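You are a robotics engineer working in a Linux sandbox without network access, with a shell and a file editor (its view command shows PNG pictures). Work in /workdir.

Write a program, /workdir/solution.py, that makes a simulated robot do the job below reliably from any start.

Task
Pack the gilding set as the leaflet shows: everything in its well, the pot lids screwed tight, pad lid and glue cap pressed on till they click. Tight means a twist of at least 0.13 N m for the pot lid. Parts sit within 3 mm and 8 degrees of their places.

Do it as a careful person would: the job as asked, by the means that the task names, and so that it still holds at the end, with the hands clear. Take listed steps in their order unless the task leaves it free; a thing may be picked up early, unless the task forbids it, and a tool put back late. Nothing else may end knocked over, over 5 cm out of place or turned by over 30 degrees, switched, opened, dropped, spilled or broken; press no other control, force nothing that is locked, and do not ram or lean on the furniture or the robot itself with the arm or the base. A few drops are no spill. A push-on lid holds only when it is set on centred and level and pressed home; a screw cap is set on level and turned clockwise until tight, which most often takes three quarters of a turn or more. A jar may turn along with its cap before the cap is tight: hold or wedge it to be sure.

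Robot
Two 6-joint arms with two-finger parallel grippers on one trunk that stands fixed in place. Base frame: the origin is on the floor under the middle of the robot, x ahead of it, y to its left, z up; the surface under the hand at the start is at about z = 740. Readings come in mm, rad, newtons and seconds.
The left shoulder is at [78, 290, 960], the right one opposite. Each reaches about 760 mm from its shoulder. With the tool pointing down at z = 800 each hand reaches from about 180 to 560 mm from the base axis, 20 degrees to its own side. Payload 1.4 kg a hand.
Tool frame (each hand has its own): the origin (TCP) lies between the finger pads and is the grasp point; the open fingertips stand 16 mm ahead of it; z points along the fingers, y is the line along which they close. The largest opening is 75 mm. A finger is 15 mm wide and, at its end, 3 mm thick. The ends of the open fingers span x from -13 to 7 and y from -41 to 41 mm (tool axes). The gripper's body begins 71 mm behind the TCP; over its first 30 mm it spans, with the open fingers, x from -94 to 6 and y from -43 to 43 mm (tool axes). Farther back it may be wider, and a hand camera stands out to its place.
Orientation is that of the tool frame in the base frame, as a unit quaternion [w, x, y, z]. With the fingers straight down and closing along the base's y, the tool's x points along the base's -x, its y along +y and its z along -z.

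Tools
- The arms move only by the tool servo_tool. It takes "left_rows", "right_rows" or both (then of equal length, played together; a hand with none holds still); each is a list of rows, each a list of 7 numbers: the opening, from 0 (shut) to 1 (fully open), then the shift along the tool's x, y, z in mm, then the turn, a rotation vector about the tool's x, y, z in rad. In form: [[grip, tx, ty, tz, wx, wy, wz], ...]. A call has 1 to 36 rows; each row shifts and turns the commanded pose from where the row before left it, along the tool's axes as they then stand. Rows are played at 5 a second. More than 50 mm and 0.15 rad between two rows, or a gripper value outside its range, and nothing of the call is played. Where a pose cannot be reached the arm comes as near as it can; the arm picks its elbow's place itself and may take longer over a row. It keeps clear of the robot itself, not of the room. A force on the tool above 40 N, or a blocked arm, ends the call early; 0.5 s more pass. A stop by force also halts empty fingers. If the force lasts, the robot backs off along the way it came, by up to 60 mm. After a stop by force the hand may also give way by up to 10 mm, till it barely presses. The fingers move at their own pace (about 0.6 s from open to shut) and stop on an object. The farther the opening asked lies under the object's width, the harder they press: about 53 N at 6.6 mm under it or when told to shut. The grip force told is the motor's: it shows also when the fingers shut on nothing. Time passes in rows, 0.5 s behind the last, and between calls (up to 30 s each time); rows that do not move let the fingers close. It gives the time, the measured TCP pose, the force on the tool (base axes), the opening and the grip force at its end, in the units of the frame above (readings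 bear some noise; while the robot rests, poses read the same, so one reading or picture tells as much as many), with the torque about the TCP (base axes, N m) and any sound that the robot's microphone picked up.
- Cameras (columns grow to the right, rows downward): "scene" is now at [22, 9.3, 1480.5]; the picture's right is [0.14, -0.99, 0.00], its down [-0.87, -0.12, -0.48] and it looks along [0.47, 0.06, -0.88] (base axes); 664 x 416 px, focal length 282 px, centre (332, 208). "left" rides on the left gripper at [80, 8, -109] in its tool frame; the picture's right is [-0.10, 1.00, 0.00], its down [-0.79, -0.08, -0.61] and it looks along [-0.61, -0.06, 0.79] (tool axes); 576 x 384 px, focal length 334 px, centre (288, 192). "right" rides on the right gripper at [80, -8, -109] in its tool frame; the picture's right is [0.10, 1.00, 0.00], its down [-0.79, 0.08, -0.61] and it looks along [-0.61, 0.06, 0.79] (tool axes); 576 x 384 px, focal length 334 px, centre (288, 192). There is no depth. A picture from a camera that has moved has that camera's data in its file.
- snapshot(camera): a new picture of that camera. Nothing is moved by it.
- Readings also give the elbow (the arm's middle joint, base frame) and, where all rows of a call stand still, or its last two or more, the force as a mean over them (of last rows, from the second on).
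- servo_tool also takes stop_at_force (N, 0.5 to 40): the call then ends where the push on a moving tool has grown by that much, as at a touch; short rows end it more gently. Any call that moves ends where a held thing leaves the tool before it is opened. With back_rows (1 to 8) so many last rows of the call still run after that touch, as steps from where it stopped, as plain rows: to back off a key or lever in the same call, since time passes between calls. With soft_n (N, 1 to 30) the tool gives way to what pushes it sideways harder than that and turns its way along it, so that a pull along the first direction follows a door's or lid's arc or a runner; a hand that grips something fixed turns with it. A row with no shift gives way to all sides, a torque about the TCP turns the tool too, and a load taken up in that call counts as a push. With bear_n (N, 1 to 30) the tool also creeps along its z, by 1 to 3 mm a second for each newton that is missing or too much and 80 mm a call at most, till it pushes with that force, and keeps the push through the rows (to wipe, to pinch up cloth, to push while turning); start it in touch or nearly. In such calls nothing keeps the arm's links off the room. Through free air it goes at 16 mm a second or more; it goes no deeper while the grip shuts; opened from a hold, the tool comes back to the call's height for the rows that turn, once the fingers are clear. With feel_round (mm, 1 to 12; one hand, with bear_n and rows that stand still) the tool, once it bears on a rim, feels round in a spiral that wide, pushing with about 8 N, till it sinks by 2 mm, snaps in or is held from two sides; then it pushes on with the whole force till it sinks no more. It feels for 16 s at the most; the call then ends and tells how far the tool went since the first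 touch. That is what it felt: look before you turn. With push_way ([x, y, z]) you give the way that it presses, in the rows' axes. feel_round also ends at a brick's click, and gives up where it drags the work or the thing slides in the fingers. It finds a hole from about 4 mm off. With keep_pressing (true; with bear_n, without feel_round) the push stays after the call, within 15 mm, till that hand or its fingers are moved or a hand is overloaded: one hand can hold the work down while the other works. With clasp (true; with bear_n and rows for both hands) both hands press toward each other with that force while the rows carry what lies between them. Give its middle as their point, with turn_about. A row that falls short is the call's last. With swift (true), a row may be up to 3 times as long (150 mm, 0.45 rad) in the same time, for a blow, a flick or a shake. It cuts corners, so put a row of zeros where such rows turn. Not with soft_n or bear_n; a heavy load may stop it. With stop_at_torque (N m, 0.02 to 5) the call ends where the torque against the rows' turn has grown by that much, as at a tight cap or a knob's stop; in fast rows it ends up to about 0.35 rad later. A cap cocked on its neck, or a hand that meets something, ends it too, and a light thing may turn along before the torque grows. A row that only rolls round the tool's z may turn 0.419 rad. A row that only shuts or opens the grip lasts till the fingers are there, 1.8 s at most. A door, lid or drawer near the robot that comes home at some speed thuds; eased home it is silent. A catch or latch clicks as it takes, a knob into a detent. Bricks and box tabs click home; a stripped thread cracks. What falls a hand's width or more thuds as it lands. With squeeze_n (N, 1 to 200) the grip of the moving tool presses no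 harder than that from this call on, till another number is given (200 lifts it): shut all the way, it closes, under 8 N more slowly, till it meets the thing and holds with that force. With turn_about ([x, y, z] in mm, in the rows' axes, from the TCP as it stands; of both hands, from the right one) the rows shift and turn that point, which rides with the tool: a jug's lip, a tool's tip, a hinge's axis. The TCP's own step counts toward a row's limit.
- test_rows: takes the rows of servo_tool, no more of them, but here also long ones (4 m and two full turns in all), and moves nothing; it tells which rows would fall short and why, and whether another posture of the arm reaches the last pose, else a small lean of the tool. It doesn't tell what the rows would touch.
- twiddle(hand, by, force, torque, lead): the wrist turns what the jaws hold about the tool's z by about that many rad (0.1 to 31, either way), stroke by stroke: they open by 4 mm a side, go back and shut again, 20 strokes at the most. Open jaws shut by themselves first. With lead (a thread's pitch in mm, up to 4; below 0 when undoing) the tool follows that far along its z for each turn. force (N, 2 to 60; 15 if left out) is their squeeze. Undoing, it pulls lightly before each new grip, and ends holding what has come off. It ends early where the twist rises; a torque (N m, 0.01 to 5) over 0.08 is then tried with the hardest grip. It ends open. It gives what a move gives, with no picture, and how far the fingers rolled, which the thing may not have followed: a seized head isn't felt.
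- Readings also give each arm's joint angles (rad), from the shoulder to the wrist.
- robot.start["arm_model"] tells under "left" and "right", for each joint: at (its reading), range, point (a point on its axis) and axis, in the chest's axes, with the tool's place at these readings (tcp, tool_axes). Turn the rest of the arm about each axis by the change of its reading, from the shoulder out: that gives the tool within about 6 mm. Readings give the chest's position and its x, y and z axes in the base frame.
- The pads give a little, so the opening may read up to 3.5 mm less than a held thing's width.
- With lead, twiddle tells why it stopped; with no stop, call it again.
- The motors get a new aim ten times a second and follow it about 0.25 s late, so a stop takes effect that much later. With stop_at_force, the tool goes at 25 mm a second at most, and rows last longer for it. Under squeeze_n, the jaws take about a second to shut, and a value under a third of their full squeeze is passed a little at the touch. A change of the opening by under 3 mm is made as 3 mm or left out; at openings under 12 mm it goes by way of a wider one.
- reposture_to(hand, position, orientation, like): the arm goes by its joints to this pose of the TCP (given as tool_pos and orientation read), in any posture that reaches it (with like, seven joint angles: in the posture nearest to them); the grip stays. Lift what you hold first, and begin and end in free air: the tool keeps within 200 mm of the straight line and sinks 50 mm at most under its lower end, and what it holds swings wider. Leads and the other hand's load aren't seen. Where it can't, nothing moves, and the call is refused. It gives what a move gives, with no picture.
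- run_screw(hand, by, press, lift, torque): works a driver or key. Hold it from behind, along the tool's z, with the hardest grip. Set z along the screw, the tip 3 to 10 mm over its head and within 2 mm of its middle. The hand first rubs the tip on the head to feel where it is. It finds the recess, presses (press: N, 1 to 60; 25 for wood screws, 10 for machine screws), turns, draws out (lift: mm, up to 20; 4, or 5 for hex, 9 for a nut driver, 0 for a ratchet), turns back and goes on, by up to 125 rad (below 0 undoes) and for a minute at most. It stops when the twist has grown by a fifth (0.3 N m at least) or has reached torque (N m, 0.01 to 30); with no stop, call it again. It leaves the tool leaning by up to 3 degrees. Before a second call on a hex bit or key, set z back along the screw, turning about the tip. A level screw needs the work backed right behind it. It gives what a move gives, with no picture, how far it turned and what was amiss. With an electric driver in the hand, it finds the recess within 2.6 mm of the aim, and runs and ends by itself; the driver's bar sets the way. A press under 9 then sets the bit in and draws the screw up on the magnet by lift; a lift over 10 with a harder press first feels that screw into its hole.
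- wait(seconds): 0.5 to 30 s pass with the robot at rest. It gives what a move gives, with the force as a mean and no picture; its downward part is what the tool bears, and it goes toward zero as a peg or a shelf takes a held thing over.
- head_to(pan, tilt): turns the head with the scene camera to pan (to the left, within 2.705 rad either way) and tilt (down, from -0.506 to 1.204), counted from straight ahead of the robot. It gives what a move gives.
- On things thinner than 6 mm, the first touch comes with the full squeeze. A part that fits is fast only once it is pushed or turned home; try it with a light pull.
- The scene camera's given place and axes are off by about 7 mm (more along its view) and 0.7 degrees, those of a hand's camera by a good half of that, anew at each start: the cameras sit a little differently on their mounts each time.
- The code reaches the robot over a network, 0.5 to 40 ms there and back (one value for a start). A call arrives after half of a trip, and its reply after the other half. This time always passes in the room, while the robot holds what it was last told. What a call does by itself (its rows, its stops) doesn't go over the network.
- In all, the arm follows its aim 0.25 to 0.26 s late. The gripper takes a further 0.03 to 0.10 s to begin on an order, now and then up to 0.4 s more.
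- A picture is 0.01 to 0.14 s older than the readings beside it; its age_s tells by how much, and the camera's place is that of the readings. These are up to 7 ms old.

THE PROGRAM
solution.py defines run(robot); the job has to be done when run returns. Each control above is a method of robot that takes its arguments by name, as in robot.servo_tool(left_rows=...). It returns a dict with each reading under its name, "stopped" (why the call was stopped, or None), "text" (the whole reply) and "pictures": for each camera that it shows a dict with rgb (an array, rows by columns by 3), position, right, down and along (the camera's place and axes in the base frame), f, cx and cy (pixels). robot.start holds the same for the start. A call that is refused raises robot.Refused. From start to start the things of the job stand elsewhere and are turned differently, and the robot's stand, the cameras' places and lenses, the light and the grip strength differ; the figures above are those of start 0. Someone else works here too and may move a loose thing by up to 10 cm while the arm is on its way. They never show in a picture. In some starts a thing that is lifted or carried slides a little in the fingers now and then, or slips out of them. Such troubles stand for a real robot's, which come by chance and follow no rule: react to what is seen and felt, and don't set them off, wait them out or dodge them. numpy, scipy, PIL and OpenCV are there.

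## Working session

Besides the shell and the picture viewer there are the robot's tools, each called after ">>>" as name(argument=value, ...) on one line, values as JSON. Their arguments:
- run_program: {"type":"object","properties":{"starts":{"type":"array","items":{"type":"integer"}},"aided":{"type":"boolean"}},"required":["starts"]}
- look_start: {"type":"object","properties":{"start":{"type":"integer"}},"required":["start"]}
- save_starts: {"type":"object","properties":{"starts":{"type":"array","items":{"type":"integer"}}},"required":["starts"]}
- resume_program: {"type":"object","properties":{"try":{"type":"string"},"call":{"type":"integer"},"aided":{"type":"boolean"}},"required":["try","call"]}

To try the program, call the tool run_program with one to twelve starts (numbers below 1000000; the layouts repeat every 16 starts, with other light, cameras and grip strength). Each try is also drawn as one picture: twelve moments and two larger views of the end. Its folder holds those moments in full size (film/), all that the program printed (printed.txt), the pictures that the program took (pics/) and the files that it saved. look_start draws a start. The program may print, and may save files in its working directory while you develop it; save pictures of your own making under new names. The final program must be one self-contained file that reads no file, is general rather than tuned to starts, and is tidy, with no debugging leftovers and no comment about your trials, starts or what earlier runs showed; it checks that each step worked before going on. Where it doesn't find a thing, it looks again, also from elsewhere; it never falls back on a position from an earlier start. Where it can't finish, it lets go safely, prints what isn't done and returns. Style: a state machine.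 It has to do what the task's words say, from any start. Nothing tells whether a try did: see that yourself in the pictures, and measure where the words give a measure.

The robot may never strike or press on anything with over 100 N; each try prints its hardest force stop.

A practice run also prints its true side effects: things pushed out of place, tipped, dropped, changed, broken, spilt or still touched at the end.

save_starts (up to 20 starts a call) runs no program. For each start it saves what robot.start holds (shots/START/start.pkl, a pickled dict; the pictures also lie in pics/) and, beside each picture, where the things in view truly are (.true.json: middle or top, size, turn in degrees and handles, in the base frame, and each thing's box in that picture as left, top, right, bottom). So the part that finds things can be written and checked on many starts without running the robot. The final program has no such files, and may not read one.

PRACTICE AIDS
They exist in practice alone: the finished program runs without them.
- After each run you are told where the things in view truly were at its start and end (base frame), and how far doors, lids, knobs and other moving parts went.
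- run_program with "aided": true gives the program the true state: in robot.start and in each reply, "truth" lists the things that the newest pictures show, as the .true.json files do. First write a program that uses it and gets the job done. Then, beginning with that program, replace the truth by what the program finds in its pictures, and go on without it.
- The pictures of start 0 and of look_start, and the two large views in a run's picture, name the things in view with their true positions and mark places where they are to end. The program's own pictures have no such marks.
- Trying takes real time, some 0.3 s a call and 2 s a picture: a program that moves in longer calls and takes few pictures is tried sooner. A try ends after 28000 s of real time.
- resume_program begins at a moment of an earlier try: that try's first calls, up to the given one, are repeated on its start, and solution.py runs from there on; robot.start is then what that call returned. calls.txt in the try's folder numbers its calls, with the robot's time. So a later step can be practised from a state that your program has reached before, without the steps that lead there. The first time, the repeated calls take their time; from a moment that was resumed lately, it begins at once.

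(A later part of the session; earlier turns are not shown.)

>>> run_program(starts=[71,74,73,76,78,79,80,84,85,81,82,83], aided=true)

```text
start 71: the program ran to its end; ended at 1833 s after 1071 calls; force stops 0; side effects: none; picture: runs/032_start71/film.png
truly, at the start (base frame, mm): magenta flake pot middle [455.0, 492.0, 760.0], turned -80.0 degrees; gold flake pot middle [457.0, 400.0, 766.0], turned -90.0 degrees; set sponge middle [529.0, -319.0, 752.0], turned -145.0 degrees; set sponge middle [397.0, -165.0, 763.0], turned -90.0 degrees; felt glue pad middle [357.0, 0.0, 760.0], turned -7.0 degrees; new star stamp middle [426.0, -253.0, 772.0], turned 148.0 degrees; new heart stamp middle [497.0, -235.0, 772.0], turned -90.0 degrees; tacky glue dropper middle [675.0, -109.0, 770.0], turned 177.0 degrees; stubby dusting brush middle [439.0, -81.0, 782.0], turned -1.0 degrees; pot lid middle [395.0, 419.0, 756.0], turned 108.0 degrees; pot lid middle [331.0, 92.0, 752.0], turned 129.0 degrees; pot lid middle [648.0, 194.0, 756.0], turned -73.0 degrees; pot lid middle [358.0, 211.0, 756.0], turned -129.0 degrees; glue pad lid middle [547.0, -185.0, 757.0], turned -3.0 degrees; dropper cap middle [669.0, -33.0, 748.0], turned 170.0 degrees; gilding set project board middle [497.0, 100.0, 748.0], turned -90.0 degrees
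truly, at the end (base frame, mm): magenta flake pot middle [571.0, 202.0, 771.0], turned 178.0 degrees; gold flake pot middle [571.0, 134.0, 771.0], turned -92.0 degrees; blue flake pot middle [571.0, 66.0, 771.0], turned 177.0 degrees; green flake pot middle [571.0, -2.0, 771.0], turned 87.0 degrees; set sponge middle [496.0, 189.0, 768.0], turned -90.0 degrees; set sponge middle [496.0, 222.0, 768.0], turned -90.0 degrees; felt glue pad middle [496.0, 144.0, 772.0], turned 0.0 degrees; new star stamp middle [496.0, 99.0, 777.0], turned -90.0 degrees; new heart stamp middle [496.0, 58.0, 777.0], turned -90.0 degrees; tacky glue dropper middle [496.0, 18.0, 786.0], turned 161.0 degrees; stubby dusting brush middle [496.0, -21.0, 788.0], turned -30.0 degrees; pot lid middle [571.0, -2.0, 782.0], turned 0.0 degrees; pot lid middle [571.0, 66.0, 782.0], turned 127.0 degrees; pot lid middle [571.0, 202.0, 782.0], turned 135.0 degrees; pot lid middle [571.0, 134.0, 782.0], turned -161.0 degrees; dropper cap middle [496.0, 18.0, 809.0], turned 82.0 degrees

start 74: the program ran to its end; ended at 1827 s after 1125 calls; force stops 0; side effects: none; picture: runs/032_start74/film.png
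truly, at the start (base frame, mm): magenta flake pot middle [337.0, 497.0, 755.0], turned -57.0 degrees; gold flake pot middle [454.0, 449.0, 766.0], turned -111.0 degrees; blue flake pot middle [590.0, 294.0, 766.0], turned 81.0 degrees; green flake pot middle [547.0, 453.0, 766.0], turned 123.0 degrees; set sponge middle [321.0, -19.0, 752.0], turned 33.0 degrees; set sponge middle [420.0, -174.0, 763.0], turned -177.0 degrees; felt glue pad middle [538.0, -82.0, 760.0], turned -114.0 degrees; new star stamp middle [425.0, -242.0, 772.0], turned 158.0 degrees; new heart stamp middle [525.0, -256.0, 772.0], turned -38.0 degrees; tacky glue dropper middle [698.0, -172.0, 752.0], turned -90.0 degrees; stubby dusting brush middle [454.0, -313.0, 771.0], turned 48.0 degrees; pot lid middle [382.0, 400.0, 756.0], turned -90.0 degrees; pot lid middle [417.0, 158.0, 756.0], turned -76.0 degrees; pot lid middle [678.0, 357.0, 745.0], turned -19.0 degrees; dropper cap middle [555.0, -313.0, 748.0], turned 10.0 degrees; gilding set project board middle [497.0, 100.0, 748.0], turned -90.0 degrees
truly, at the end (base frame, mm): magenta flake pot middle [572.0, 202.0, 771.0], turned -92.0 degrees; gold flake pot middle [572.0, 134.0, 771.0], turned 178.0 degrees; blue flake pot middle [572.0, 66.0, 771.0], turned 88.0 degrees; green flake pot middle [572.0, -2.0, 771.0], turned 88.0 degrees; set sponge middle [497.0, 223.0, 768.0], turned 90.0 degrees; set sponge middle [497.0, 189.0, 768.0], turned -90.0 degrees; felt glue pad middle [498.0, 144.0, 772.0], turned 90.0 degrees; new star stamp middle [497.0, 99.0, 777.0], turned -90.0 degrees; new heart stamp middle [496.0, 58.0, 777.0], turned -91.0 degrees; tacky glue dropper middle [511.0, 18.0, 782.0], turned -66.0 degrees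; stubby dusting brush middle [496.0, -21.0, 788.0], turned 3.0 degrees; pot lid middle [572.0, 66.0, 782.0], turned 43.0 degrees; pot lid middle [572.0, 202.0, 782.0], turned -153.0 degrees; pot lid middle [572.0, 134.0, 782.0], turned -171.0 degrees; pot lid middle [572.0, -2.0, 782.0], turned 71.0 degrees; glue pad lid middle [498.0, 144.0, 779.0], turned -180.0 degrees

start 73: the program ran to its end; ended at 1490 s after 901 calls; force stops 0; side effects: none; picture: runs/032_start73/film.png
truly, at the start (base frame, mm): magenta flake pot middle [413.0, 333.0, 766.0], turned 140.0 degrees; gold flake pot middle [384.0, 419.0, 766.0], turned 102.0 degrees; blue flake pot middle [307.0, 490.0, 760.0], turned 100.0 degrees; green flake pot middle [581.0, 300.0, 766.0], turned -88.0 degrees; set sponge middle [582.0, -102.0, 763.0], turned -114.0 degrees; set sponge middle [336.0, -175.0, 763.0], turned -126.0 degrees; felt glue pad middle [304.0, -2.0, 760.0], turned -33.0 degrees; new star stamp middle [347.0, -235.0, 772.0], turned -90.0 degrees; new heart stamp middle [427.0, -237.0, 772.0], turned 93.0 degrees; tacky glue dropper middle [655.0, -145.0, 770.0], turned -19.0 degrees; stubby dusting brush middle [268.0, -93.0, 771.0], turned 20.0 degrees; pot lid middle [332.0, 400.0, 756.0], turned -90.0 degrees; pot lid middle [302.0, 261.0, 756.0], turned -146.0 degrees; pot lid middle [343.0, 160.0, 756.0], turned 144.0 degrees; pot lid middle [388.0, 484.0, 752.0], turned 120.0 degrees; glue pad lid middle [447.0, -180.0, 757.0], turned -90.0 degrees
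truly, at the end (base frame, mm): magenta flake pot middle [522.0, 202.0, 771.0], turned -2.0 degrees; gold flake pot middle [522.0, 134.0, 771.0], turned 89.0 degrees; blue flake pot middle [522.0, 66.0, 771.0], turned -2.0 degrees; green flake pot middle [522.0, -2.0, 771.0], turned -92.0 degrees; set sponge middle [448.0, 221.0, 768.0], turned -90.0 degrees; set sponge middle [448.0, 188.0, 768.0], turned -90.0 degrees; felt glue pad middle [447.0, 144.0, 772.0], turned -90.0 degrees; new star stamp middle [447.0, 97.0, 777.0], turned -90.0 degrees; new heart stamp middle [447.0, 58.0, 777.0], turned -90.0 degrees; tacky glue dropper middle [448.0, 17.0, 786.0], turned -35.0 degrees; stubby dusting brush middle [448.0, -22.0, 788.0], turned -40.0 degrees; pot lid middle [522.0, 66.0, 782.0], turned -2.0 degrees; pot lid middle [522.0, 134.0, 782.0], turned -132.0 degrees; pot lid middle [522.0, 202.0, 782.0], turned -113.0 degrees; pot lid middle [522.0, -2.0, 782.0], turned -127.0 degrees; glue pad lid middle [447.0, 144.0, 779.0], turned -179.0 degrees

start 76: the program ran to its end; ended at 1649 s after 1001 calls; force stops 0; side effects: none; picture: runs/032_start76/film.png
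truly, at the start (base frame, mm): magenta flake pot middle [520.0, 296.0, 766.0], turned -141.0 degrees; gold flake pot middle [457.0, 300.0, 766.0], turned -90.0 degrees; green flake pot middle [343.0, 22.0, 766.0], turned -44.0 degrees; set sponge middle [630.0, -285.0, 763.0], turned -37.0 degrees; set sponge middle [430.0, -304.0, 763.0], turned 165.0 degrees; felt glue pad middle [461.0, -382.0, 756.0], turned -170.0 degrees; new star stamp middle [370.0, -303.0, 772.0], turned -156.0 degrees; new heart stamp middle [553.0, -260.0, 772.0], turned -55.0 degrees; tacky glue dropper middle [637.0, 26.0, 781.0], turned -118.0 degrees; stubby dusting brush middle [374.0, -398.0, 771.0], turned 155.0 degrees; pot lid middle [390.0, 267.0, 756.0], turned -55.0 degrees; pot lid middle [582.0, 186.0, 756.0], turned -164.0 degrees; pot lid middle [628.0, 414.0, 745.0], turned 117.0 degrees; pot lid middle [651.0, 81.0, 756.0], turned 11.0 degrees; glue pad lid middle [508.0, -317.0, 757.0], turned 39.0 degrees; dropper cap middle [405.0, -130.0, 759.0], turned 104.0 degrees
truly, at the end (base frame, mm): gold flake pot middle [572.0, 34.0, 771.0], turned -92.0 degrees; blue flake pot middle [572.0, -34.0, 771.0], turned -2.0 degrees; green flake pot middle [572.0, -102.0, 771.0], turned -2.0 degrees; set sponge middle [497.0, 122.0, 768.0], turned -90.0 degrees; set sponge middle [498.0, 87.0, 768.0], turned 90.0 degrees; felt glue pad middle [497.0, 43.0, 772.0], turned -90.0 degrees; new star stamp middle [497.0, -2.0, 777.0], turned -91.0 degrees; new heart stamp middle [497.0, -42.0, 777.0], turned -90.0 degrees; tacky glue dropper middle [497.0, -82.0, 786.0], turned -165.0 degrees; stubby dusting brush middle [498.0, -122.0, 788.0], turned 125.0 degrees; pot lid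 middle [572.0, -34.0, 782.0], turned 123.0 degrees; pot lid middle [572.0, 34.0, 782.0], turned 89.0 degrees; pot lid middle [572.0, -102.0, 782.0], turned 11.0 degrees; pot lid middle [572.0, 102.0, 782.0], turned -126.0 degrees; glue pad lid middle [497.0, 43.0, 779.0], turned 1.0 degrees; dropper cap middle [497.0, -82.0, 809.0], turned 121.0 degrees

start 78: the program ran to its end; ended at 1500 s after 875 calls; force stops 0; side effects: none; picture: runs/032_start78/film.png
truly, at the start (base frame, mm): magenta flake pot middle [565.0, 94.0, 762.0], turned 28.0 degrees; gold flake pot middle [367.0, 339.0, 766.0], turned 27.0 degrees; blue flake pot middle [249.0, 385.0, 762.0], turned 49.0 degrees; green flake pot middle [247.0, 29.0, 766.0], turned -55.0 degrees; set sponge middle [548.0, -214.0, 763.0], turned -144.0 degrees; set sponge middle [297.0, -265.0, 763.0], turned -90.0 degrees; felt glue pad middle [455.0, -246.0, 760.0], turned 59.0 degrees; new star stamp middle [356.0, -341.0, 772.0], turned -134.0 degrees; new heart stamp middle [422.0, -346.0, 772.0], turned 141.0 degrees; tacky glue dropper middle [544.0, 36.0, 781.0], turned -79.0 degrees; stubby dusting brush middle [549.0, -388.0, 771.0], turned 76.0 degrees; pot lid middle [282.0, 300.0, 756.0], turned -90.0 degrees; pot lid middle [235.0, 205.0, 754.0], turned -111.0 degrees; pot lid middle [539.0, 305.0, 756.0], turned -161.0 degrees; pot lid middle [545.0, 186.0, 756.0], turned 105.0 degrees; glue pad lid middle [397.0, -280.0, 757.0], turned -90.0 degrees
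truly, at the end (base frame, mm): magenta flake pot middle [472.0, 102.0, 771.0], turned -2.0 degrees; gold flake pot middle [472.0, 34.0, 771.0], turned -92.0 degrees; blue flake pot middle [472.0, -34.0, 771.0], turned 177.0 degrees; green flake pot middle [472.0, -102.0, 771.0], turned -3.0 degrees; set sponge middle [397.0, 121.0, 768.0], turned -90.0 degrees; set sponge middle [397.0, 88.0, 768.0], turned 90.0 degrees; felt glue pad middle [397.0, 44.0, 772.0], turned 90.0 degrees; new star stamp middle [397.0, -2.0, 777.0], turned -90.0 degrees; new heart stamp middle [396.0, -42.0, 777.0], turned -90.0 degrees; tacky glue dropper middle [396.0, -82.0, 786.0], turned -80.0 degrees; stubby dusting brush middle [396.0, -123.0, 788.0], turned -88.0 degrees; pot lid middle [472.0, -102.0, 782.0], turned -167.0 degrees; pot lid middle [472.0, -34.0, 782.0], turned 3.0 degrees; pot lid middle [472.0, 34.0, 782.0], turned 61.0 degrees; pot lid middle [472.0, 102.0, 782.0], turned 44.0 degrees; glue pad lid middle [397.0, 44.0, 779.0], turned -180.0 degrees

start 79: the program ran to its end; ended at 1517 s after 899 calls; force stops 0; side effects: none; picture: runs/032_start79/film.png
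truly, at the start (base frame, mm): magenta flake pot middle [547.0, 41.0, 766.0], turned -63.0 degrees; gold flake pot middle [373.0, 296.0, 766.0], turned -74.0 degrees; blue flake pot middle [243.0, 215.0, 766.0], turned -105.0 degrees; green flake pot middle [538.0, 393.0, 760.0], turned 155.0 degrees; set sponge middle [297.0, -96.0, 763.0], turned -172.0 degrees; set sponge middle [366.0, -289.0, 763.0], turned -106.0 degrees; felt glue pad middle [557.0, -87.0, 759.0], turned 67.0 degrees; new star stamp middle [308.0, -308.0, 772.0], turned 171.0 degrees; new heart stamp middle [397.0, -335.0, 772.0], turned -90.0 degrees; tacky glue dropper middle [219.0, -90.0, 770.0], turned 100.0 degrees; stubby dusting brush middle [417.0, -403.0, 771.0], turned -97.0 degrees; pot lid middle [294.0, 301.0, 756.0], turned 28.0 degrees; pot lid middle [342.0, 180.0, 756.0], turned -87.0 degrees; pot lid middle [236.0, 157.0, 754.0], turned 76.0 degrees; pot lid middle [412.0, 382.0, 752.0], turned -2.0 degrees; glue pad lid middle [447.0, -262.0, 757.0], turned -89.0 degrees
truly, at the end (base frame, mm): magenta flake pot middle [471.0, 102.0, 771.0], turned -90.0 degrees; gold flake pot middle [471.0, 34.0, 771.0], turned -91.0 degrees; blue flake pot middle [471.0, -34.0, 771.0], turned -91.0 degrees; green flake pot middle [471.0, -102.0, 771.0], turned -2.0 degrees; set sponge middle [397.0, 121.0, 768.0], turned -90.0 degrees; set sponge middle [397.0, 88.0, 768.0], turned -90.0 degrees; felt glue pad middle [396.0, 44.0, 772.0], turned 90.0 degrees; new star stamp middle [396.0, -3.0, 777.0], turned -90.0 degrees; new heart stamp middle [396.0, -42.0, 777.0], turned -90.0 degrees; tacky glue dropper middle [396.0, -83.0, 786.0], turned 55.0 degrees; stubby dusting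 brush middle [396.0, -123.0, 788.0], turned 99.0 degrees; pot lid middle [471.0, -34.0, 782.0], turned -79.0 degrees; pot lid middle [471.0, 102.0, 782.0], turned 168.0 degrees; pot lid middle [471.0, 34.0, 782.0], turned 61.0 degrees; pot lid middle [471.0, -102.0, 782.0], turned 99.0 degrees; glue pad lid middle [396.0, 44.0, 779.0], turned -179.0 degrees

start 80: the program ran to its end; ended at 1708 s after 994 calls; force stops 0; side effects: none; picture: runs/032_start80/film.png
truly, at the start (base frame, mm): magenta flake pot middle [598.0, 124.0, 766.0], turned -96.0 degrees; gold flake pot middle [398.0, 407.0, 766.0], turned 132.0 degrees; blue flake pot middle [422.0, 301.0, 766.0], turned -143.0 degrees; green flake pot middle [308.0, 442.0, 760.0], turned 102.0 degrees; set sponge middle [547.0, -198.0, 763.0], turned -128.0 degrees; set sponge middle [326.0, -236.0, 763.0], turned 66.0 degrees; felt glue pad middle [280.0, -93.0, 757.0], turned -145.0 degrees; new star stamp middle [402.0, -303.0, 772.0], turned 57.0 degrees; new heart stamp middle [474.0, -274.0, 772.0], turned -1.0 degrees; tacky glue dropper middle [320.0, -342.0, 770.0], turned -133.0 degrees; stubby dusting brush middle [362.0, -62.0, 782.0], turned -108.0 degrees; pot lid middle [332.0, 350.0, 756.0], turned -90.0 degrees; pot lid middle [356.0, 74.0, 756.0], turned 113.0 degrees; pot lid middle [357.0, 261.0, 756.0], turned -108.0 degrees; pot lid middle [507.0, 480.0, 745.0], turned -99.0 degrees; glue pad lid middle [447.0, -230.0, 757.0], turned -90.0 degrees
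truly, at the end (base frame, mm): magenta flake pot middle [522.0, 152.0, 771.0], turned 178.0 degrees; gold flake pot middle [522.0, 84.0, 771.0], turned 178.0 degrees; blue flake pot middle [522.0, 16.0, 771.0], turned -92.0 degrees; green flake pot middle [522.0, -52.0, 771.0], turned -2.0 degrees; set sponge middle [447.0, 172.0, 768.0], turned 90.0 degrees; set sponge middle [447.0, 137.0, 768.0], turned -90.0 degrees; felt glue pad middle [447.0, 94.0, 772.0], turned -91.0 degrees; new star stamp middle [447.0, 48.0, 777.0], turned -90.0 degrees; new heart stamp middle [447.0, 8.0, 777.0], turned -90.0 degrees; tacky glue dropper middle [447.0, -33.0, 786.0], turned -119.0 degrees; stubby dusting brush middle [447.0, -72.0, 788.0], turned 42.0 degrees; pot lid middle [522.0, 16.0, 782.0], turned 178.0 degrees; pot lid middle [522.0, 152.0, 782.0], turned 36.0 degrees; pot lid middle [522.0, 84.0, 782.0], turned 131.0 degrees; pot lid middle [522.0, -52.0, 782.0], turned -11.0 degrees; glue pad lid middle [447.0, 94.0, 779.0], turned -92.0 degrees

start 84: the program ran to its end; ended at 1845 s after 1026 calls; force stops 0; side effects: none; picture: runs/032_start84/film.png
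truly, at the start (base frame, mm): magenta flake pot middle [244.0, 346.0, 766.0], turned -84.0 degrees; gold flake pot middle [357.0, 400.0, 766.0], turned -90.0 degrees; blue flake pot middle [419.0, 450.0, 766.0], turned 32.0 degrees; green flake pot middle [212.0, 166.0, 758.0], turned 164.0 degrees; set sponge middle [523.0, -94.0, 763.0], turned -73.0 degrees; set sponge middle [297.0, -165.0, 763.0], turned -90.0 degrees; felt glue pad middle [308.0, 137.0, 760.0], turned 164.0 degrees; new star stamp middle [312.0, -255.0, 772.0], turned -21.0 degrees; new heart stamp middle [431.0, -213.0, 772.0], turned -17.0 degrees; tacky glue dropper middle [584.0, -216.0, 770.0], turned 162.0 degrees; stubby dusting brush middle [443.0, -316.0, 771.0], turned 112.0 degrees; pot lid middle [282.0, 400.0, 756.0], turned -90.0 degrees; pot lid middle [269.0, 259.0, 756.0], turned 101.0 degrees; pot lid middle [682.0, 406.0, 745.0], turned 159.0 degrees; pot lid middle [314.0, 485.0, 752.0], turned -39.0 degrees; dropper cap middle [532.0, -145.0, 759.0], turned -71.0 degrees
truly, at the end (base frame, mm): magenta flake pot middle [472.0, 202.0, 771.0], turned -93.0 degrees; blue flake pot middle [471.0, 66.0, 771.0], turned -1.0 degrees; green flake pot middle [472.0, -2.0, 771.0], turned 179.0 degrees; set sponge middle [523.0, -94.0, 763.0], turned -73.0 degrees; set sponge middle [297.0, -165.0, 763.0], turned -90.0 degrees; felt glue pad middle [308.0, 137.0, 760.0], turned 164.0 degrees; new star stamp middle [312.0, -255.0, 772.0], turned -21.0 degrees; new heart stamp middle [431.0, -213.0, 772.0], turned -17.0 degrees; tacky glue dropper middle [584.0, -216.0, 770.0], turned 162.0 degrees; stubby dusting brush middle [443.0, -316.0, 771.0], turned 112.0 degrees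; pot lid middle [472.0, 134.0, 782.0], turned 13.0 degrees; pot lid middle [472.0, 202.0, 782.0], turned -28.0 degrees; pot lid middle [682.0, 406.0, 745.0], turned 159.0 degrees; pot lid middle [314.0, 485.0, 751.0], turned -39.0 degrees; glue pad lid middle [454.0, -161.0, 757.0], turned 77.0 degrees; dropper cap middle [530.0, -145.0, 759.0], turned -159.0 degrees

start 85: the program ran to its end; ended at 1684 s after 1045 calls; force stops 0; side effects: none; picture: runs/032_start85/film.png
truly, at the start (base frame, mm): magenta flake pot middle [329.0, 452.0, 762.0], turned 41.0 degrees; gold flake pot middle [457.0, 400.0, 766.0], turned -90.0 degrees; green flake pot middle [362.0, 241.0, 766.0], turned -120.0 degrees; set sponge middle [650.0, -64.0, 763.0], turned 20.0 degrees; set sponge middle [397.0, -165.0, 763.0], turned -90.0 degrees; felt glue pad middle [687.0, -159.0, 749.0], turned -17.0 degrees; new star stamp middle [420.0, -222.0, 772.0], turned -63.0 degrees; new heart stamp middle [555.0, -168.0, 772.0], turned -86.0 degrees; tacky glue dropper middle [639.0, 118.0, 781.0], turned 106.0 degrees; stubby dusting brush middle [368.0, -296.0, 771.0], turned 78.0 degrees; pot lid middle [448.0, 456.0, 756.0], turned 148.0 degrees; pot lid middle [337.0, 88.0, 755.0], turned -49.0 degrees; pot lid middle [328.0, 170.0, 752.0], turned 2.0 degrees; pot lid middle [537.0, 461.0, 756.0], turned -118.0 degrees; dropper cap middle [423.0, -79.0, 759.0], turned 109.0 degrees; gilding set project board middle [497.0, 100.0, 748.0], turned -90.0 degrees
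truly, at the end (base frame, mm): magenta flake pot middle [571.0, 202.0, 771.0], turned -92.0 degrees; gold flake pot middle [571.0, 134.0, 771.0], turned -92.0 degrees; blue flake pot middle [572.0, 66.0, 771.0], turned 180.0 degrees; green flake pot middle [571.0, -3.0, 771.0], turned -90.0 degrees; set sponge middle [496.0, 221.0, 768.0], turned 90.0 degrees; set sponge middle [496.0, 187.0, 768.0], turned -90.0 degrees; felt glue pad middle [496.0, 144.0, 772.0], turned 89.0 degrees; new star stamp middle [496.0, 97.0, 777.0], turned -89.0 degrees; new heart stamp middle [496.0, 58.0, 777.0], turned -90.0 degrees; tacky glue dropper middle [497.0, 17.0, 786.0], turned 90.0 degrees; stubby dusting brush middle [496.0, -23.0, 788.0], turned 138.0 degrees; pot lid middle [571.0, -3.0, 782.0], turned -104.0 degrees; pot lid middle [571.0, 134.0, 782.0], turned 89.0 degrees; pot lid middle [571.0, 202.0, 782.0], turned 150.0 degrees; pot lid middle [572.0, 66.0, 782.0], turned 2.0 degrees; dropper cap middle [497.0, 17.0, 809.0], turned 125.0 degrees

start 81: the program ran to its end; ended at 1792 s after 1043 calls; force stops 0; side effects: none; picture: runs/032_start81/film.png
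truly, at the start (base frame, mm): magenta flake pot middle [569.0, 249.0, 766.0], turned -127.0 degrees; gold flake pot middle [400.0, 312.0, 766.0], turned -46.0 degrees; blue flake pot middle [464.0, 336.0, 766.0], turned 80.0 degrees; green flake pot middle [376.0, 233.0, 766.0], turned 38.0 degrees; set sponge middle [332.0, -163.0, 763.0], turned -32.0 degrees; set sponge middle [347.0, -265.0, 763.0], turned -90.0 degrees; felt glue pad middle [488.0, -411.0, 749.0], turned -69.0 degrees; new star stamp middle [412.0, -279.0, 772.0], turned -48.0 degrees; tacky glue dropper middle [643.0, -278.0, 752.0], turned 92.0 degrees; pot lid middle [332.0, 300.0, 756.0], turned -90.0 degrees; pot lid middle [365.0, 110.0, 756.0], turned -123.0 degrees; pot lid middle [287.0, 106.0, 755.0], turned -66.0 degrees; pot lid middle [552.0, 358.0, 756.0], turned 117.0 degrees; glue pad lid middle [487.0, -279.0, 757.0], turned -46.0 degrees; dropper cap middle [618.0, -67.0, 748.0], turned 4.0 degrees; gilding set project board middle [447.0, 0.0, 748.0], turned -90.0 degrees
truly, at the end (base frame, mm): gold flake pot middle [522.0, 34.0, 771.0], turned -92.0 degrees; blue flake pot middle [523.0, -34.0, 771.0], turned 88.0 degrees; green flake pot middle [522.0, -102.0, 771.0], turned 178.0 degrees; set sponge middle [447.0, 121.0, 768.0], turned 90.0 degrees; set sponge middle [448.0, 88.0, 768.0], turned -90.0 degrees; felt glue pad middle [448.0, 45.0, 772.0], turned -90.0 degrees; new star stamp middle [447.0, -2.0, 777.0], turned -90.0 degrees; new heart stamp middle [447.0, -42.0, 777.0], turned -90.0 degrees; tacky glue dropper middle [447.0, -82.0, 786.0], turned 66.0 degrees; stubby dusting brush middle [447.0, -122.0, 788.0], turned -118.0 degrees; pot lid middle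 [523.0, -34.0, 782.0], turned -150.0 degrees; pot lid middle [522.0, 103.0, 782.0], turned 12.0 degrees; pot lid middle [522.0, 34.0, 782.0], turned 54.0 degrees; pot lid middle [522.0, -102.0, 782.0], turned -4.0 degrees; glue pad lid middle [448.0, 45.0, 779.0], turned -90.0 degrees; dropper cap middle [447.0, -82.0, 809.0], turned 117.0 degrees

start 82: the program ran to its end; ended at 1693 s after 1000 calls; force stops 0; side effects: none; picture: runs/032_start82/film.png
truly, at the start (base frame, mm): magenta flake pot middle [267.0, 374.0, 755.0], turned -12.0 degrees; gold flake pot middle [426.0, 411.0, 766.0], turned -52.0 degrees; blue flake pot middle [626.0, 421.0, 755.0], turned 94.0 degrees; green flake pot middle [335.0, 179.0, 766.0], turned 8.0 degrees; set sponge middle [264.0, -271.0, 752.0], turned 170.0 degrees; set sponge middle [335.0, -238.0, 763.0], turned 8.0 degrees; felt glue pad middle [631.0, -215.0, 749.0], turned 125.0 degrees; new star stamp middle [394.0, -252.0, 772.0], turned 150.0 degrees; new heart stamp middle [466.0, -240.0, 772.0], turned 59.0 degrees; tacky glue dropper middle [615.0, -22.0, 770.0], turned 146.0 degrees; stubby dusting brush middle [460.0, -326.0, 771.0], turned -121.0 degrees; pot lid middle [345.0, 394.0, 756.0], turned -167.0 degrees; pot lid middle [599.0, 216.0, 756.0], turned 157.0 degrees; pot lid middle [419.0, 309.0, 756.0], turned -69.0 degrees; pot lid middle [410.0, 496.0, 745.0], turned -111.0 degrees; glue pad lid middle [464.0, -170.0, 757.0], turned 158.0 degrees
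truly, at the end (base frame, mm): magenta flake pot middle [522.0, 202.0, 771.0], turned 179.0 degrees; gold flake pot middle [522.0, 134.0, 771.0], turned -3.0 degrees; blue flake pot middle [522.0, 66.0, 771.0], turned -2.0 degrees; green flake pot middle [522.0, -2.0, 771.0], turned -92.0 degrees; set sponge middle [446.0, 187.0, 768.0], turned -90.0 degrees; set sponge middle [447.0, 222.0, 768.0], turned 90.0 degrees; felt glue pad middle [446.0, 144.0, 772.0], turned -180.0 degrees; new star stamp middle [446.0, 97.0, 777.0], turned -90.0 degrees; new heart stamp middle [447.0, 58.0, 777.0], turned -90.0 degrees; tacky glue dropper middle [446.0, 18.0, 786.0], turned 115.0 degrees; stubby dusting brush middle [446.0, -23.0, 788.0], turned -136.0 degrees; pot lid middle [522.0, 66.0, 782.0], turned -65.0 degrees; pot lid middle [522.0, 202.0, 782.0], turned 5.0 degrees; pot lid middle [522.0, 134.0, 782.0], turned -41.0 degrees; pot lid middle [522.0, -2.0, 782.0], turned 23.0 degrees; glue pad lid middle [446.0, 144.0, 779.0], turned 90.0 degrees

start 83: the program ran to its end; ended at 1749 s after 1028 calls; force stops 0; side effects: none; picture: runs/032_start83/film.png
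truly, at the start (base frame, mm): magenta flake pot middle [277.0, 407.0, 761.0], turned 110.0 degrees; gold flake pot middle [407.0, 350.0, 766.0], turned -90.0 degrees; blue flake pot middle [562.0, 309.0, 766.0], turned -141.0 degrees; green flake pot middle [301.0, 84.0, 766.0], turned -128.0 degrees; set sponge middle [403.0, -344.0, 758.0], turned -167.0 degrees; set sponge middle [347.0, -215.0, 763.0], turned -90.0 degrees; felt glue pad middle [368.0, 120.0, 760.0], turned 108.0 degrees; new star stamp middle [356.0, -276.0, 772.0], turned -132.0 degrees; new heart stamp middle [473.0, -299.0, 772.0], turned 25.0 degrees; tacky glue dropper middle [619.0, -349.0, 752.0], turned 29.0 degrees; stubby dusting brush middle [290.0, -339.0, 771.0], turned 145.0 degrees; pot lid middle [332.0, 350.0, 756.0], turned -90.0 degrees; pot lid middle [473.0, 278.0, 756.0], turned -147.0 degrees; pot lid middle [384.0, 426.0, 754.0], turned -44.0 degrees; pot lid middle [568.0, 232.0, 756.0], turned 81.0 degrees; glue pad lid middle [454.0, -216.0, 757.0], turned -104.0 degrees
truly, at the end (base frame, mm): blue flake pot middle [522.0, 16.0, 771.0], turned 178.0 degrees; green flake pot middle [522.0, -52.0, 771.0], turned 88.0 degrees; set sponge middle [446.0, 138.0, 768.0], turned -90.0 degrees; set sponge middle [446.0, 172.0, 768.0], turned 90.0 degrees; felt glue pad middle [448.0, 93.0, 772.0], turned 90.0 degrees; new star stamp middle [447.0, 48.0, 777.0], turned -90.0 degrees; new heart stamp middle [447.0, 7.0, 777.0], turned -90.0 degrees; tacky glue dropper middle [448.0, -33.0, 786.0], turned 44.0 degrees; stubby dusting brush middle [448.0, -73.0, 788.0], turned 11.0 degrees; pot lid middle [522.0, 16.0, 782.0], turned 162.0 degrees; pot lid middle [522.0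, 84.0, 782.0], turned 61.0 degrees; pot lid middle [522.0, -52.0, 782.0], turned 71.0 degrees; pot lid middle [522.0, 152.0, 782.0], turned -161.0 degrees; glue pad lid middle [448.0, 93.0, 779.0], turned -90.0 degrees; dropper cap middle [448.0, -33.0, 809.0], turned 116.0 degrees
```

```bash
cd /workdir; for f in runs/032_start*/log.txt; do echo == $f $(grep -c 'heard.*snap\|heard.*click' $f); grep '!!' $f | cut -c1-200; done
```

```text
== runs/032_start71/log.txt 2
!! COVER: the lid does not go on
!! cap onto the dropper: no way to grip it
!! cap onto the dropper: no way to grip it
!! cap onto the dropper: no way to grip it
== runs/032_start73/log.txt 2
!! star into its well: it is not between the fingers
== runs/032_start74/log.txt 1
!! gold pot into its well: it is not where it was
!! lid onto the green pot: it is not between the fingers
!! pad lid onto the pad: no way to grip it
!! PRESS: stopped in row 5 (right hand): the arm was blocked; the commanded pose is now the measured one
!! dropper into its well: no way to grip it
!! dropper into its well: no way to grip it
!! dropper into its well: no way to grip it
!! dropper into its well: no way to grip it
!! GIVING UP
!! Not done: dropper into its well
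!! Not done: cap onto the dropper
== runs/032_start76/log.txt 2
== runs/032_start78/log.txt 2
== runs/032_start79/log.txt 2
!! sponge into its well: it does not sit in its place
== runs/032_start80/log.txt 2
!! SCREW: stopped in row 6 (left hand): the held thing left the tool; the commanded pose is now the measured one
== runs/032_start81/log.txt 2
!! PRESS: the pad lid does not click
!! PICK: the hand does not get to its place
== runs/032_start82/log.txt 2
!! sponge into its well: it is not where it was
!! INSERT: the star does not go in
== runs/032_start83/log.txt 2
!! SCREW: stopped in row 7 (left hand): the held thing left the tool; the commanded pose is now the measured one
!! INSERT: the heart does not go in
== runs/032_start84/log.txt 0
!! SCREW: stopped in row 6 (left hand): the held thing left the tool; the commanded pose is now the measured one
!! COVER: the lid does not go on
!! COVER: the lid does not go on
!! COVER: the lid does not go on
!! COVER: the lid does not go on
!! COVER: the lid does not go on
!! COVER: the lid does not go on
!! lid onto the blue pot: no way to grip it
!! GIVING UP
!! Not done: lid onto the blue pot
!! Not done: lid onto the green pot
!! Not done: pad into its well
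!! Not done: sponge into its well
!! Not done: sponge into its well
!! Not done: pad lid onto the pad
!! Not done: star into its well
!! Not done: heart into its well
!! Not done: brush into its well
!! Not done: dropper into its well
!! Not done: cap onto the dropper
== runs/032_start85/log.txt 2
!! SCREW: stopped in row 1 (left hand): the held thing left the tool; the commanded pose is now the measured one
```

```bash
cd /workdir; L=runs/032_start84/log.txt; n=$(grep -n 'SCREW: stopped' $L | cut -d: -f1); sed -n "$((n-14)),$((n+22))p" $L | cut -c1-210; echo ......; grep -n -A42 'INSPECT.*lid onto the blue' $L | head -75 | cut -c1-210
```

```text
     turn [349] 3 err [ 0.3  0.2 -0.8 -0.8  0.3  1.1] F [ 2.6 -1.8  6.2] T [ 0.12 -0.02  0.06] w 36.6
     turn [350] 3 err [-0.1 -1.1 -0.9 -0.5  0.5  0.7] F [ 2.5 -1.6  3.7] T [ 0.01 -0.03  0.07] w 36.6
     turn [351] 3 err [-0.9 -0.6 -0.7 -0.7  0.4  1. ] F [ 2.1 -0.2  4.2] T [ 0.02 -0.07  0.04] w 36.6
     turn [352] 1 err [ 0.   0.1  0.3 -0.  -0.   0.1] F [-1.7  0.1  1.3] T [-0.01 -0.05  0.  ] w 36.6
     turn [359] 3 err [ 0.5  1.7 -1.8 -0.4  0.   1. ] F [ 0.5 -0.7  2.4] T [ 0.09 -0.01  0.  ] w 36.3
     turn [360] 3 err [-0.1  0.1 -2.2 -0.1  0.3  0.6] F [-4.4  0.1  2.4] T [ 0.04 -0.05  0.06] w 36.3
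     turn [361] 3 err [-0.2 -0.  -2.1 -0.2  0.4  0.8] F [ 1.1 -0.5  2.9] T [ 0.03 -0.09  0.04] w 36.3
     turn [362] 3 err [-0.4  0.1 -2.2 -0.2  0.7  1.1] F [ 2.  -0.8  3. ] T [ 0.03 -0.07  0.05] w 36.3
     turn [363] 3 err [-0.7 -0.1 -2.3 -0.   0.9  1.8] F [ 1.3 -0.7  2.9] T [ 0.02 -0.11  0.15] w 36.3
     turn [364] 1 err [-0.2  0.1 -0.  -0.1  0.1  0.2] F [-3.   1.   0.9] T [-0.04 -0.06  0.07] w 36.3
     turn [372] 3 err [ 2.   0.5 -1.3 -0.4  0.1  3.8] F [-1.   0.7  1.6] T [0.   0.01 0.46] w 36.6
     turn [373] 1 err [ 0.3  0.4  0.2 -0.1 -0.   1. ] F [ 2.3 -0.3  0.7] T [0.03 0.04 0.2 ] w 36.6
     turn [380] 3 err [ 4.4  2.1 -2.9 -0.7 -0.8  2.9] F [ 2.6 -1.6  1.2] T [0.03 0.04 0.2 ] w 36.3
  [381 705.3] servo_tool {} STOP: stopped in row 6 (left hand): the held thing left the tool; the commanded pose is now the measured one | stopped in row 6 (left hand): the held thing left the tool; the command
!! SCREW: stopped in row 6 (left hand): the held thing left the tool; the commanded pose is now the measured one
RECOVER [381] t705 real810 lid onto the magenta pot
CHOOSE [385] t710 real815 lid onto the magenta pot
CHECK_BASE [385] t710 real815 lid onto the magenta pot
   sits magenta pot v387 drift [ 1.4 -0.7 -0.1 -0.   0.2  0. ] None [r0.17 e1.0 [-0.3  0.1 -0.1] 0] [r0.35 e3.1 [-0.7 -1.8  2.4] 4] [r0.42 e4.1 [-0.3  2.1  5.4] 6] [r0.35 e3.4 [-0.9  0.7 10.4] 7] est-true [ 1.1
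   sits magenta pot v389 drift [ 1.   1.1 -0.1 -0.1 -0.3  0. ] None [r0.18 e0.9 [ 0.5  0.4 -0. ] 0] [r0.26 e1.7 [-0.3 -1.1  4.1] 3] [r0.23 e1.6 [-1.5 -1.5  8.4] 8] [r0.33 e3.2 [-2.1 -1.2 13.8] 1] est-true [ 1.1
   sits magenta pot v391 drift [ 2.  -1.2 -0.9 -0.2  0.2 -0. ] None [r0.13 e0.6 [-0.8  0.4  0. ] 0] [r0.32 e2.7 [ 0.7 -0.1  3.1] 14] [r0.27 e1.9 [ 1.2 -1.2  7.9] 3] [r0.35 e3.5 [-0.   0.3 11.5] 10] est-true [ 1
   sits magenta pot v393 drift [ 1.   0.7  0.1 -0.   0.1  0.3] None [r0.17 e0.8 [0.1 0.  0. ] 0] [r0.32 e2.2 [-2.8  0.3  3.8] 2] [r0.30 e2.3 [-0.7 -0.5  6.2] 3] [r0.38 e4.0 [-1.5  0.1 11. ] 7] est-true [ 1.1 -0
CHOOSE [393] t733 real828 lid onto the magenta pot
INSPECT [393] t733 real828 lid onto the magenta pot
   again lid v395 drift [ 1.6  0.6 -0.4 -0.1  0.2  0. ] None est-true [-1.3 -0.5  5.3] tilt 0/0 yaw -30/-25
   again lid v397 drift [ 0.3 -2.3  0.4 -0.1 -0.2 -0.2] r0.85 moved 3 est-true [-2.3 -2.8  5.1] tilt 1/0 yaw -30/-25
   plan left final True w 38/53 pitch -0 z 19 to [477.3 207.2 776.5] margins 8.4 7.3
PICK [397] t743 real834 lid onto the magenta pot
   keep lid v399 drift [ 1.8  0.9 -0.3  0.   0.5  0.1] True r0.52 est-true [ 0.5 -0.7  3.8] tilt 0/0 yaw -30/-25
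   keep lid v402 drift [ 1.  -0.7 -0.7  0.   0.4 -0.1] False r0.36 est-true [ 0.5 -0.7  3.8] tilt 0/0 yaw -30/-25
   gripped 36.3 off plan [ 0.2  0.  -1.2 -0.   0.4 -0. ]
   watch lid v407 drift [ 1.  -1.  -0.8  0.   0.5 -0.1] s0.22 n25 moved [ 0.3  0.1  0.2 -0.  -0.2 -0. ] est-true [ 1.4 -0.8  3.1] tilt 1/0 yaw -30/-25
COVER [407] t757 real845 lid onto the magenta pot
   watch lid v409 drift [ 0.4 -0.9 -0.5 -0.2 -0.2 -0.1] s0.21 n23 moved [-0.  -0.3 -0.  -0.  -0.   0. ] est-true [ 0.3 -0.3  3.4] tilt 1/0 yaw 89/94
   watch lid v411 drift [ 1.  -1.  -0.1 -0.2 -0.4 -0.1] s0.26 n30 moved [-0. -0. -0.  0. -0.  0.] est-true [1.  0.1 2.9] tilt 0/1 yaw 90/96
   watch lid v413 drift [ 0.4 -1.2 -0.2 -0.2 -0.2 -0.2] s0.29 n33 moved [ 0.1 -0.1  0.   0.  -0.1 -0. ] est-true [ 1.2 -0.1  3.5] tilt 0/0 yaw 90/95
     push [418] [-0.  -0.  -0.3] err [ 0.9 -0.3 14.5 -0.1 -0.4 -0.1] F [ 3.  -0.5 10.1] T [ 0.2   0.06 -0.02] w 36.3
......
576:INSPECT [1023] t1835 real2407 lid onto the blue pot
577-   again lid v1025 unplaced drift [0. 0. 0. 0. 0. 0.] r0.90 moved 2 est-true [3.  0.2 0.5] tilt 0/0 yaw 0/159
578-   plan None
579-!! lid onto the blue pot: no way to grip it
580-!! GIVING UP
581-FINISH [1025] t1840 real2410 lid onto the blue pot
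582-!! Not done: lid onto the blue pot
583-!! Not done: lid onto the green pot
584-!! Not done: pad into its well
585-!! Not done: sponge into its well
586-!! Not done: sponge into its well
587-!! Not done: pad lid onto the pad
588-!! Not done: star into its well
589-!! Not done: heart into its well
590-!! Not done: brush into its well
591-!! Not done: dropper into its well
592-!! Not done: cap onto the dropper
```

```bash
cd /workdir; for s in 80 83 85; do L=runs/032_start$s/log.txt; n=$(grep -n '!! SCREW: stopped' $L | cut -d: -f1); echo == $s; sed -n "$((n-8)),$((n+20))p" $L | grep -v 'sits\|CHOOSE' | cut -c1-150; done
```

```text
== 80
     turn [265] 3 err [ 1.6 -0.9 -2.8 -0.7 -0.2  0.7] F [-2.2 -0.2  1.3] T [ 0.01 -0.03  0.05] w 36.5
     turn [266] 3 err [ 1.3 -1.7 -2.6 -0.7 -0.2  0.6] F [-3.  -0.1 -0.6] T [-0.01 -0.07  0.08] w 36.5
     turn [267] 3 err [ 0.5 -2.7 -2.9 -0.6 -0.1  1.4] F [ 0.  -1.5  1.6] T [ 0.04 -0.06  0.17] w 36.5
     turn [268] 1 err [ 0.  -0.5  0.2 -0.2  0.   0.3] F [-2.7 -0.2  0.8] T [ 0.02 -0.09  0.08] w 36.5
     turn [276] 3 err [ 0.6 -1.1 -1.1 -0.1  0.2  3. ] F [-5.   1.   1.6] T [ 0.01 -0.03  0.46] w 36.5
     turn [277] 1 err [ 0.5 -0.1  0.5  0.1 -0.   0.8] F [ 0.5 -0.7  1.8] T [-0.05 -0.05  0.22] w 36.5
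     turn [285] 3 err [ 7.   3.4 -3.7 -0.1 -0.9  1.8] F [ 6.9 -3.   0.1] T [0.07 0.04 0.12] w 34.6
  [286 512.8] servo_tool {} STOP: stopped in row 6 (left hand): the held thing left the tool; the commanded pose is now the measured one | stopped in 
!! SCREW: stopped in row 6 (left hand): the held thing left the tool; the commanded pose is now the measured one
RECOVER [286] t513 real659 lid onto the magenta pot
CHECK_BASE [290] t518 real664 lid onto the magenta pot
INSPECT [299] t538 real683 lid onto the magenta pot
   again lid v301 drift [-0.6 -0.5 -0.2 -0.  -0.3 -0.1] r0.81 moved 3 est-true [-2.5 -1.7  4.3] tilt 0/0 yaw 15/39
SCREW [301] t541 real686 lid onto the magenta pot
     turn [309] 3 err [ 7.1  1.3 -1.3  0.3 -1.4  2.2] F [-0.6  1.1  0.9] T [0.07 0.03 0.28] w 35.4
     turn [310] 1 err [ 0.9  1.4  0.5 -0.  -0.1  0.4] F [-2.8  0.8  0.6] T [ 0.03 -0.05  0.11] w 35.4
     turn [318] 3 err [ 6.7  0.9  0.6 -0.5 -1.2  1.4] F [10.7 -2.   2.3] T [0.   0.15 0.22] w 34.6
     turn [319] 1 err [ 0.7  1.5  0.3 -0.  -0.   0.2] F [ 6.2 -2.3  0.2] T [0.02 0.05 0.08] w 34.6
CHECK [321] t566 real716 lid onto the magenta pot
INSPECT [322] t566 real717 lid onto the gold pot
   again lid v324 drift [-0.8 -1.1 -0.9 -0.1  0.1 -0.2] r0.95 moved 2 est-true [-0.7  0.4  0.4] tilt 0/0 yaw -0/-108
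== 83
     turn [434] 3 err [ 0.2  0.5 -3.8  1.  -0.2  0.2] F [-2.7  0.3  1. ] T [-0.03 -0.11  0.03] w 36.7
     turn [435] 1 err [ 0.4 -0.4  0.3  0.   0.1 -0. ] F [-2.8  1.4  0.2] T [-0.09 -0.02 -0.03] w 36.7
     turn [441] 3 err [-1.5 -1.2 -3.8  0.8 -0.2  0.9] F [-6.2  4.7  2.6] T [-0.05 -0.05  0.12] w 36.2
     turn [442] 3 err [-0.3  0.4 -3.7  0.7  0.1  1.2] F [ 0.2 -1.4  3.2] T [-0.05 -0.08  0.07] w 36.2
     turn [443] 3 err [-0.3  0.8 -3.6  0.9  0.3  1.4] F [ 5.1 -3.5  1.8] T [0.05 0.   0.19] w 36.2
     turn [444] 3 err [-0.5  3.5 -3.9  1.2  0.9  2.5] F [-2.5 -0.1  2.4] T [0.1  0.   0.44] w 36.7
     turn [445] 1 err [ 0.3 -0.   0.3  0.1  0.3  0.4] F [-3.1  1.4  0.8] T [ 0.   -0.02 -0.02] w 36.7
  [455 805.3] servo_tool {} STOP: stopped in row 7 (left hand): the held thing left the tool; the commanded pose is now the measured one | stopped in 
!! SCREW: stopped in row 7 (left hand): the held thing left the tool; the commanded pose is now the measured one
RECOVER [455] t805 real986 lid onto the blue pot
CHECK_BASE [459] t810 real989 lid onto the blue pot
INSPECT [469] t840 real1005 lid onto the blue pot
   again lid v471 drift [-0.4  0.1  0.6  0.1 -0.4 -0.1] r0.84 moved 2 est-true [-1.1 -1.5  2.6] tilt 0/0 yaw -15/164
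SCREW [471] t843 real1008 lid onto the blue pot
     turn [481] 3 err [ 1.8  0.1 -3.1 -0.7 -0.6  2.7] F [-0.5 -0.3  1.5] T [0.11 0.01 0.6 ] w 36.2
     turn [482] 1 err [ 1.1  0.7  0.4 -0.2 -0.2  0.5] F [-1.4 -0.1  0.8] T [ 0.08 -0.02  0.23] w 36.2
     turn [489] 3 err [ 1.5 -0.7 -2.2 -0.6 -1.3  3. ] F [ 2.5 -2.1  2.2] T [ 0.09 -0.04  0.56] w 36.2
     turn [490] 1 err [ 1.   0.8  0.5 -0.  -0.5  0.5] F [ 1.4 -1.5  1.8] T [0.05 0.08 0.12] w 36.2
CHECK [492] t877 real1041 lid onto the blue pot
INSPECT [493] t877 real1041 lid onto the green pot
   again lid v495 drift [-0.2  1.2 -0.5 -0.3  0.  -0.2] r1.03 moved 5 est-true [-0.8  2.5  0.6] tilt 24/28 yaw 90/-44
== 85
     turn [261] 1 err [ 0.3  0.1  1.4  0.  -0.  -0. ] F [-2.8 -0.4 -0.2] T [ 0.   -0.02  0.03] w 36.4
     turn [268] 3 err [-0.7  0.3 -3.2  0.8 -0.1  1. ] F [ 6.9 -1.9  2.3] T [0.02 0.13 0.05] w 36.7
     turn [269] 3 err [-0.2 -0.3 -3.8  0.7  0.1  1. ] F [ 3.6 -1.5  2.7] T [-0.01  0.01  0.05] w 36.7
     turn [270] 3 err [-0.2 -0.4 -3.9  0.4  0.1  0.8] F [-0.4  0.5  2.2] T [ 0.01 -0.03  0.08] w 36.7
     turn [271] 3 err [ 0.  -0.5 -4.5  0.5  0.2  0.8] F [-9.5  1.6  1.4] T [ 0.   -0.07  0.08] w 36.7
     turn [272] 2 err [-0.1 -1.  -4.2  0.7  0.   0.4] F [-3.5  0.3  0.3] T [-0.01 -0.05  0.07] w 36.7
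     turn [273] 1 err [ 0.2 -1.   0.6  0.1 -0.1  0.3] F [-4.1  0.7  0.5] T [-0.04  0.    0.  ] w 36.7
  [282 468.8] servo_tool {'squeeze_n': 35} STOP: stopped in row 1 (left hand): the held thing left the tool; the commanded pose is now the measured on
!! SCREW: stopped in row 1 (left hand): the held thing left the tool; the commanded pose is now the measured one
RECOVER [282] t469 real605 lid onto the magenta pot
CHECK_BASE [286] t474 real609 lid onto the magenta pot
INSPECT [295] t495 real627 lid onto the magenta pot
   again lid v297 drift [-0.6 -0.6  1.1  0.1  0.  -0.1] None est-true [-2.9  1.1 -1. ] tilt 1/0 yaw 150/-171
   again lid v299 drift [-1.  -1.9  0.2 -0.1 -0.4 -0.5] r0.72 moved 3 est-true [-0.3  1.  -1. ] tilt 0/0 yaw 150/-171
   again lid v301 drift [-0.8 -0.9  1.4 -0.1 -0.2  0.2] r0.68 moved 1 est-true [ 0.8  0.3 -0.9] tilt 0/0 yaw 150/-171
SCREW [301] t510 real643 lid onto the magenta pot
     turn [312] 3 err [-0.9  0.1  0.6  0.1 -0.3  0.9] F [ 3.  -1.2  2. ] T [-0.04  0.06  0.2 ] w 36.4
     turn [313] 3 err [ 0.7 -0.9  0.3 -0.5 -0.5  3.9] F [ 1.1 -0.7  0.9] T [-0.01  0.05  0.64] w 36.7
     turn [314] 1 err [ 0.3  0.1  0.9 -0.1 -0.5  0.7] F [ 1.8 -1.1  0.5] T [0.02 0.09 0.13] w 36.7
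     turn [322] 3 err [ 2.8  1.5 -4.4  0.1 -0.9  3.8] F [ 2.7 -2.3  2.2] T [0.12 0.1  0.73] w 36.7
     turn [323] 1 err [ 0.2  1.   0.3  0.1 -0.1  0.9] F [-3.4  0.7  0.3] T [0.05 0.01 0.2 ] w 36.7
CHECK [325] t543 real684 lid onto the magenta pot
```

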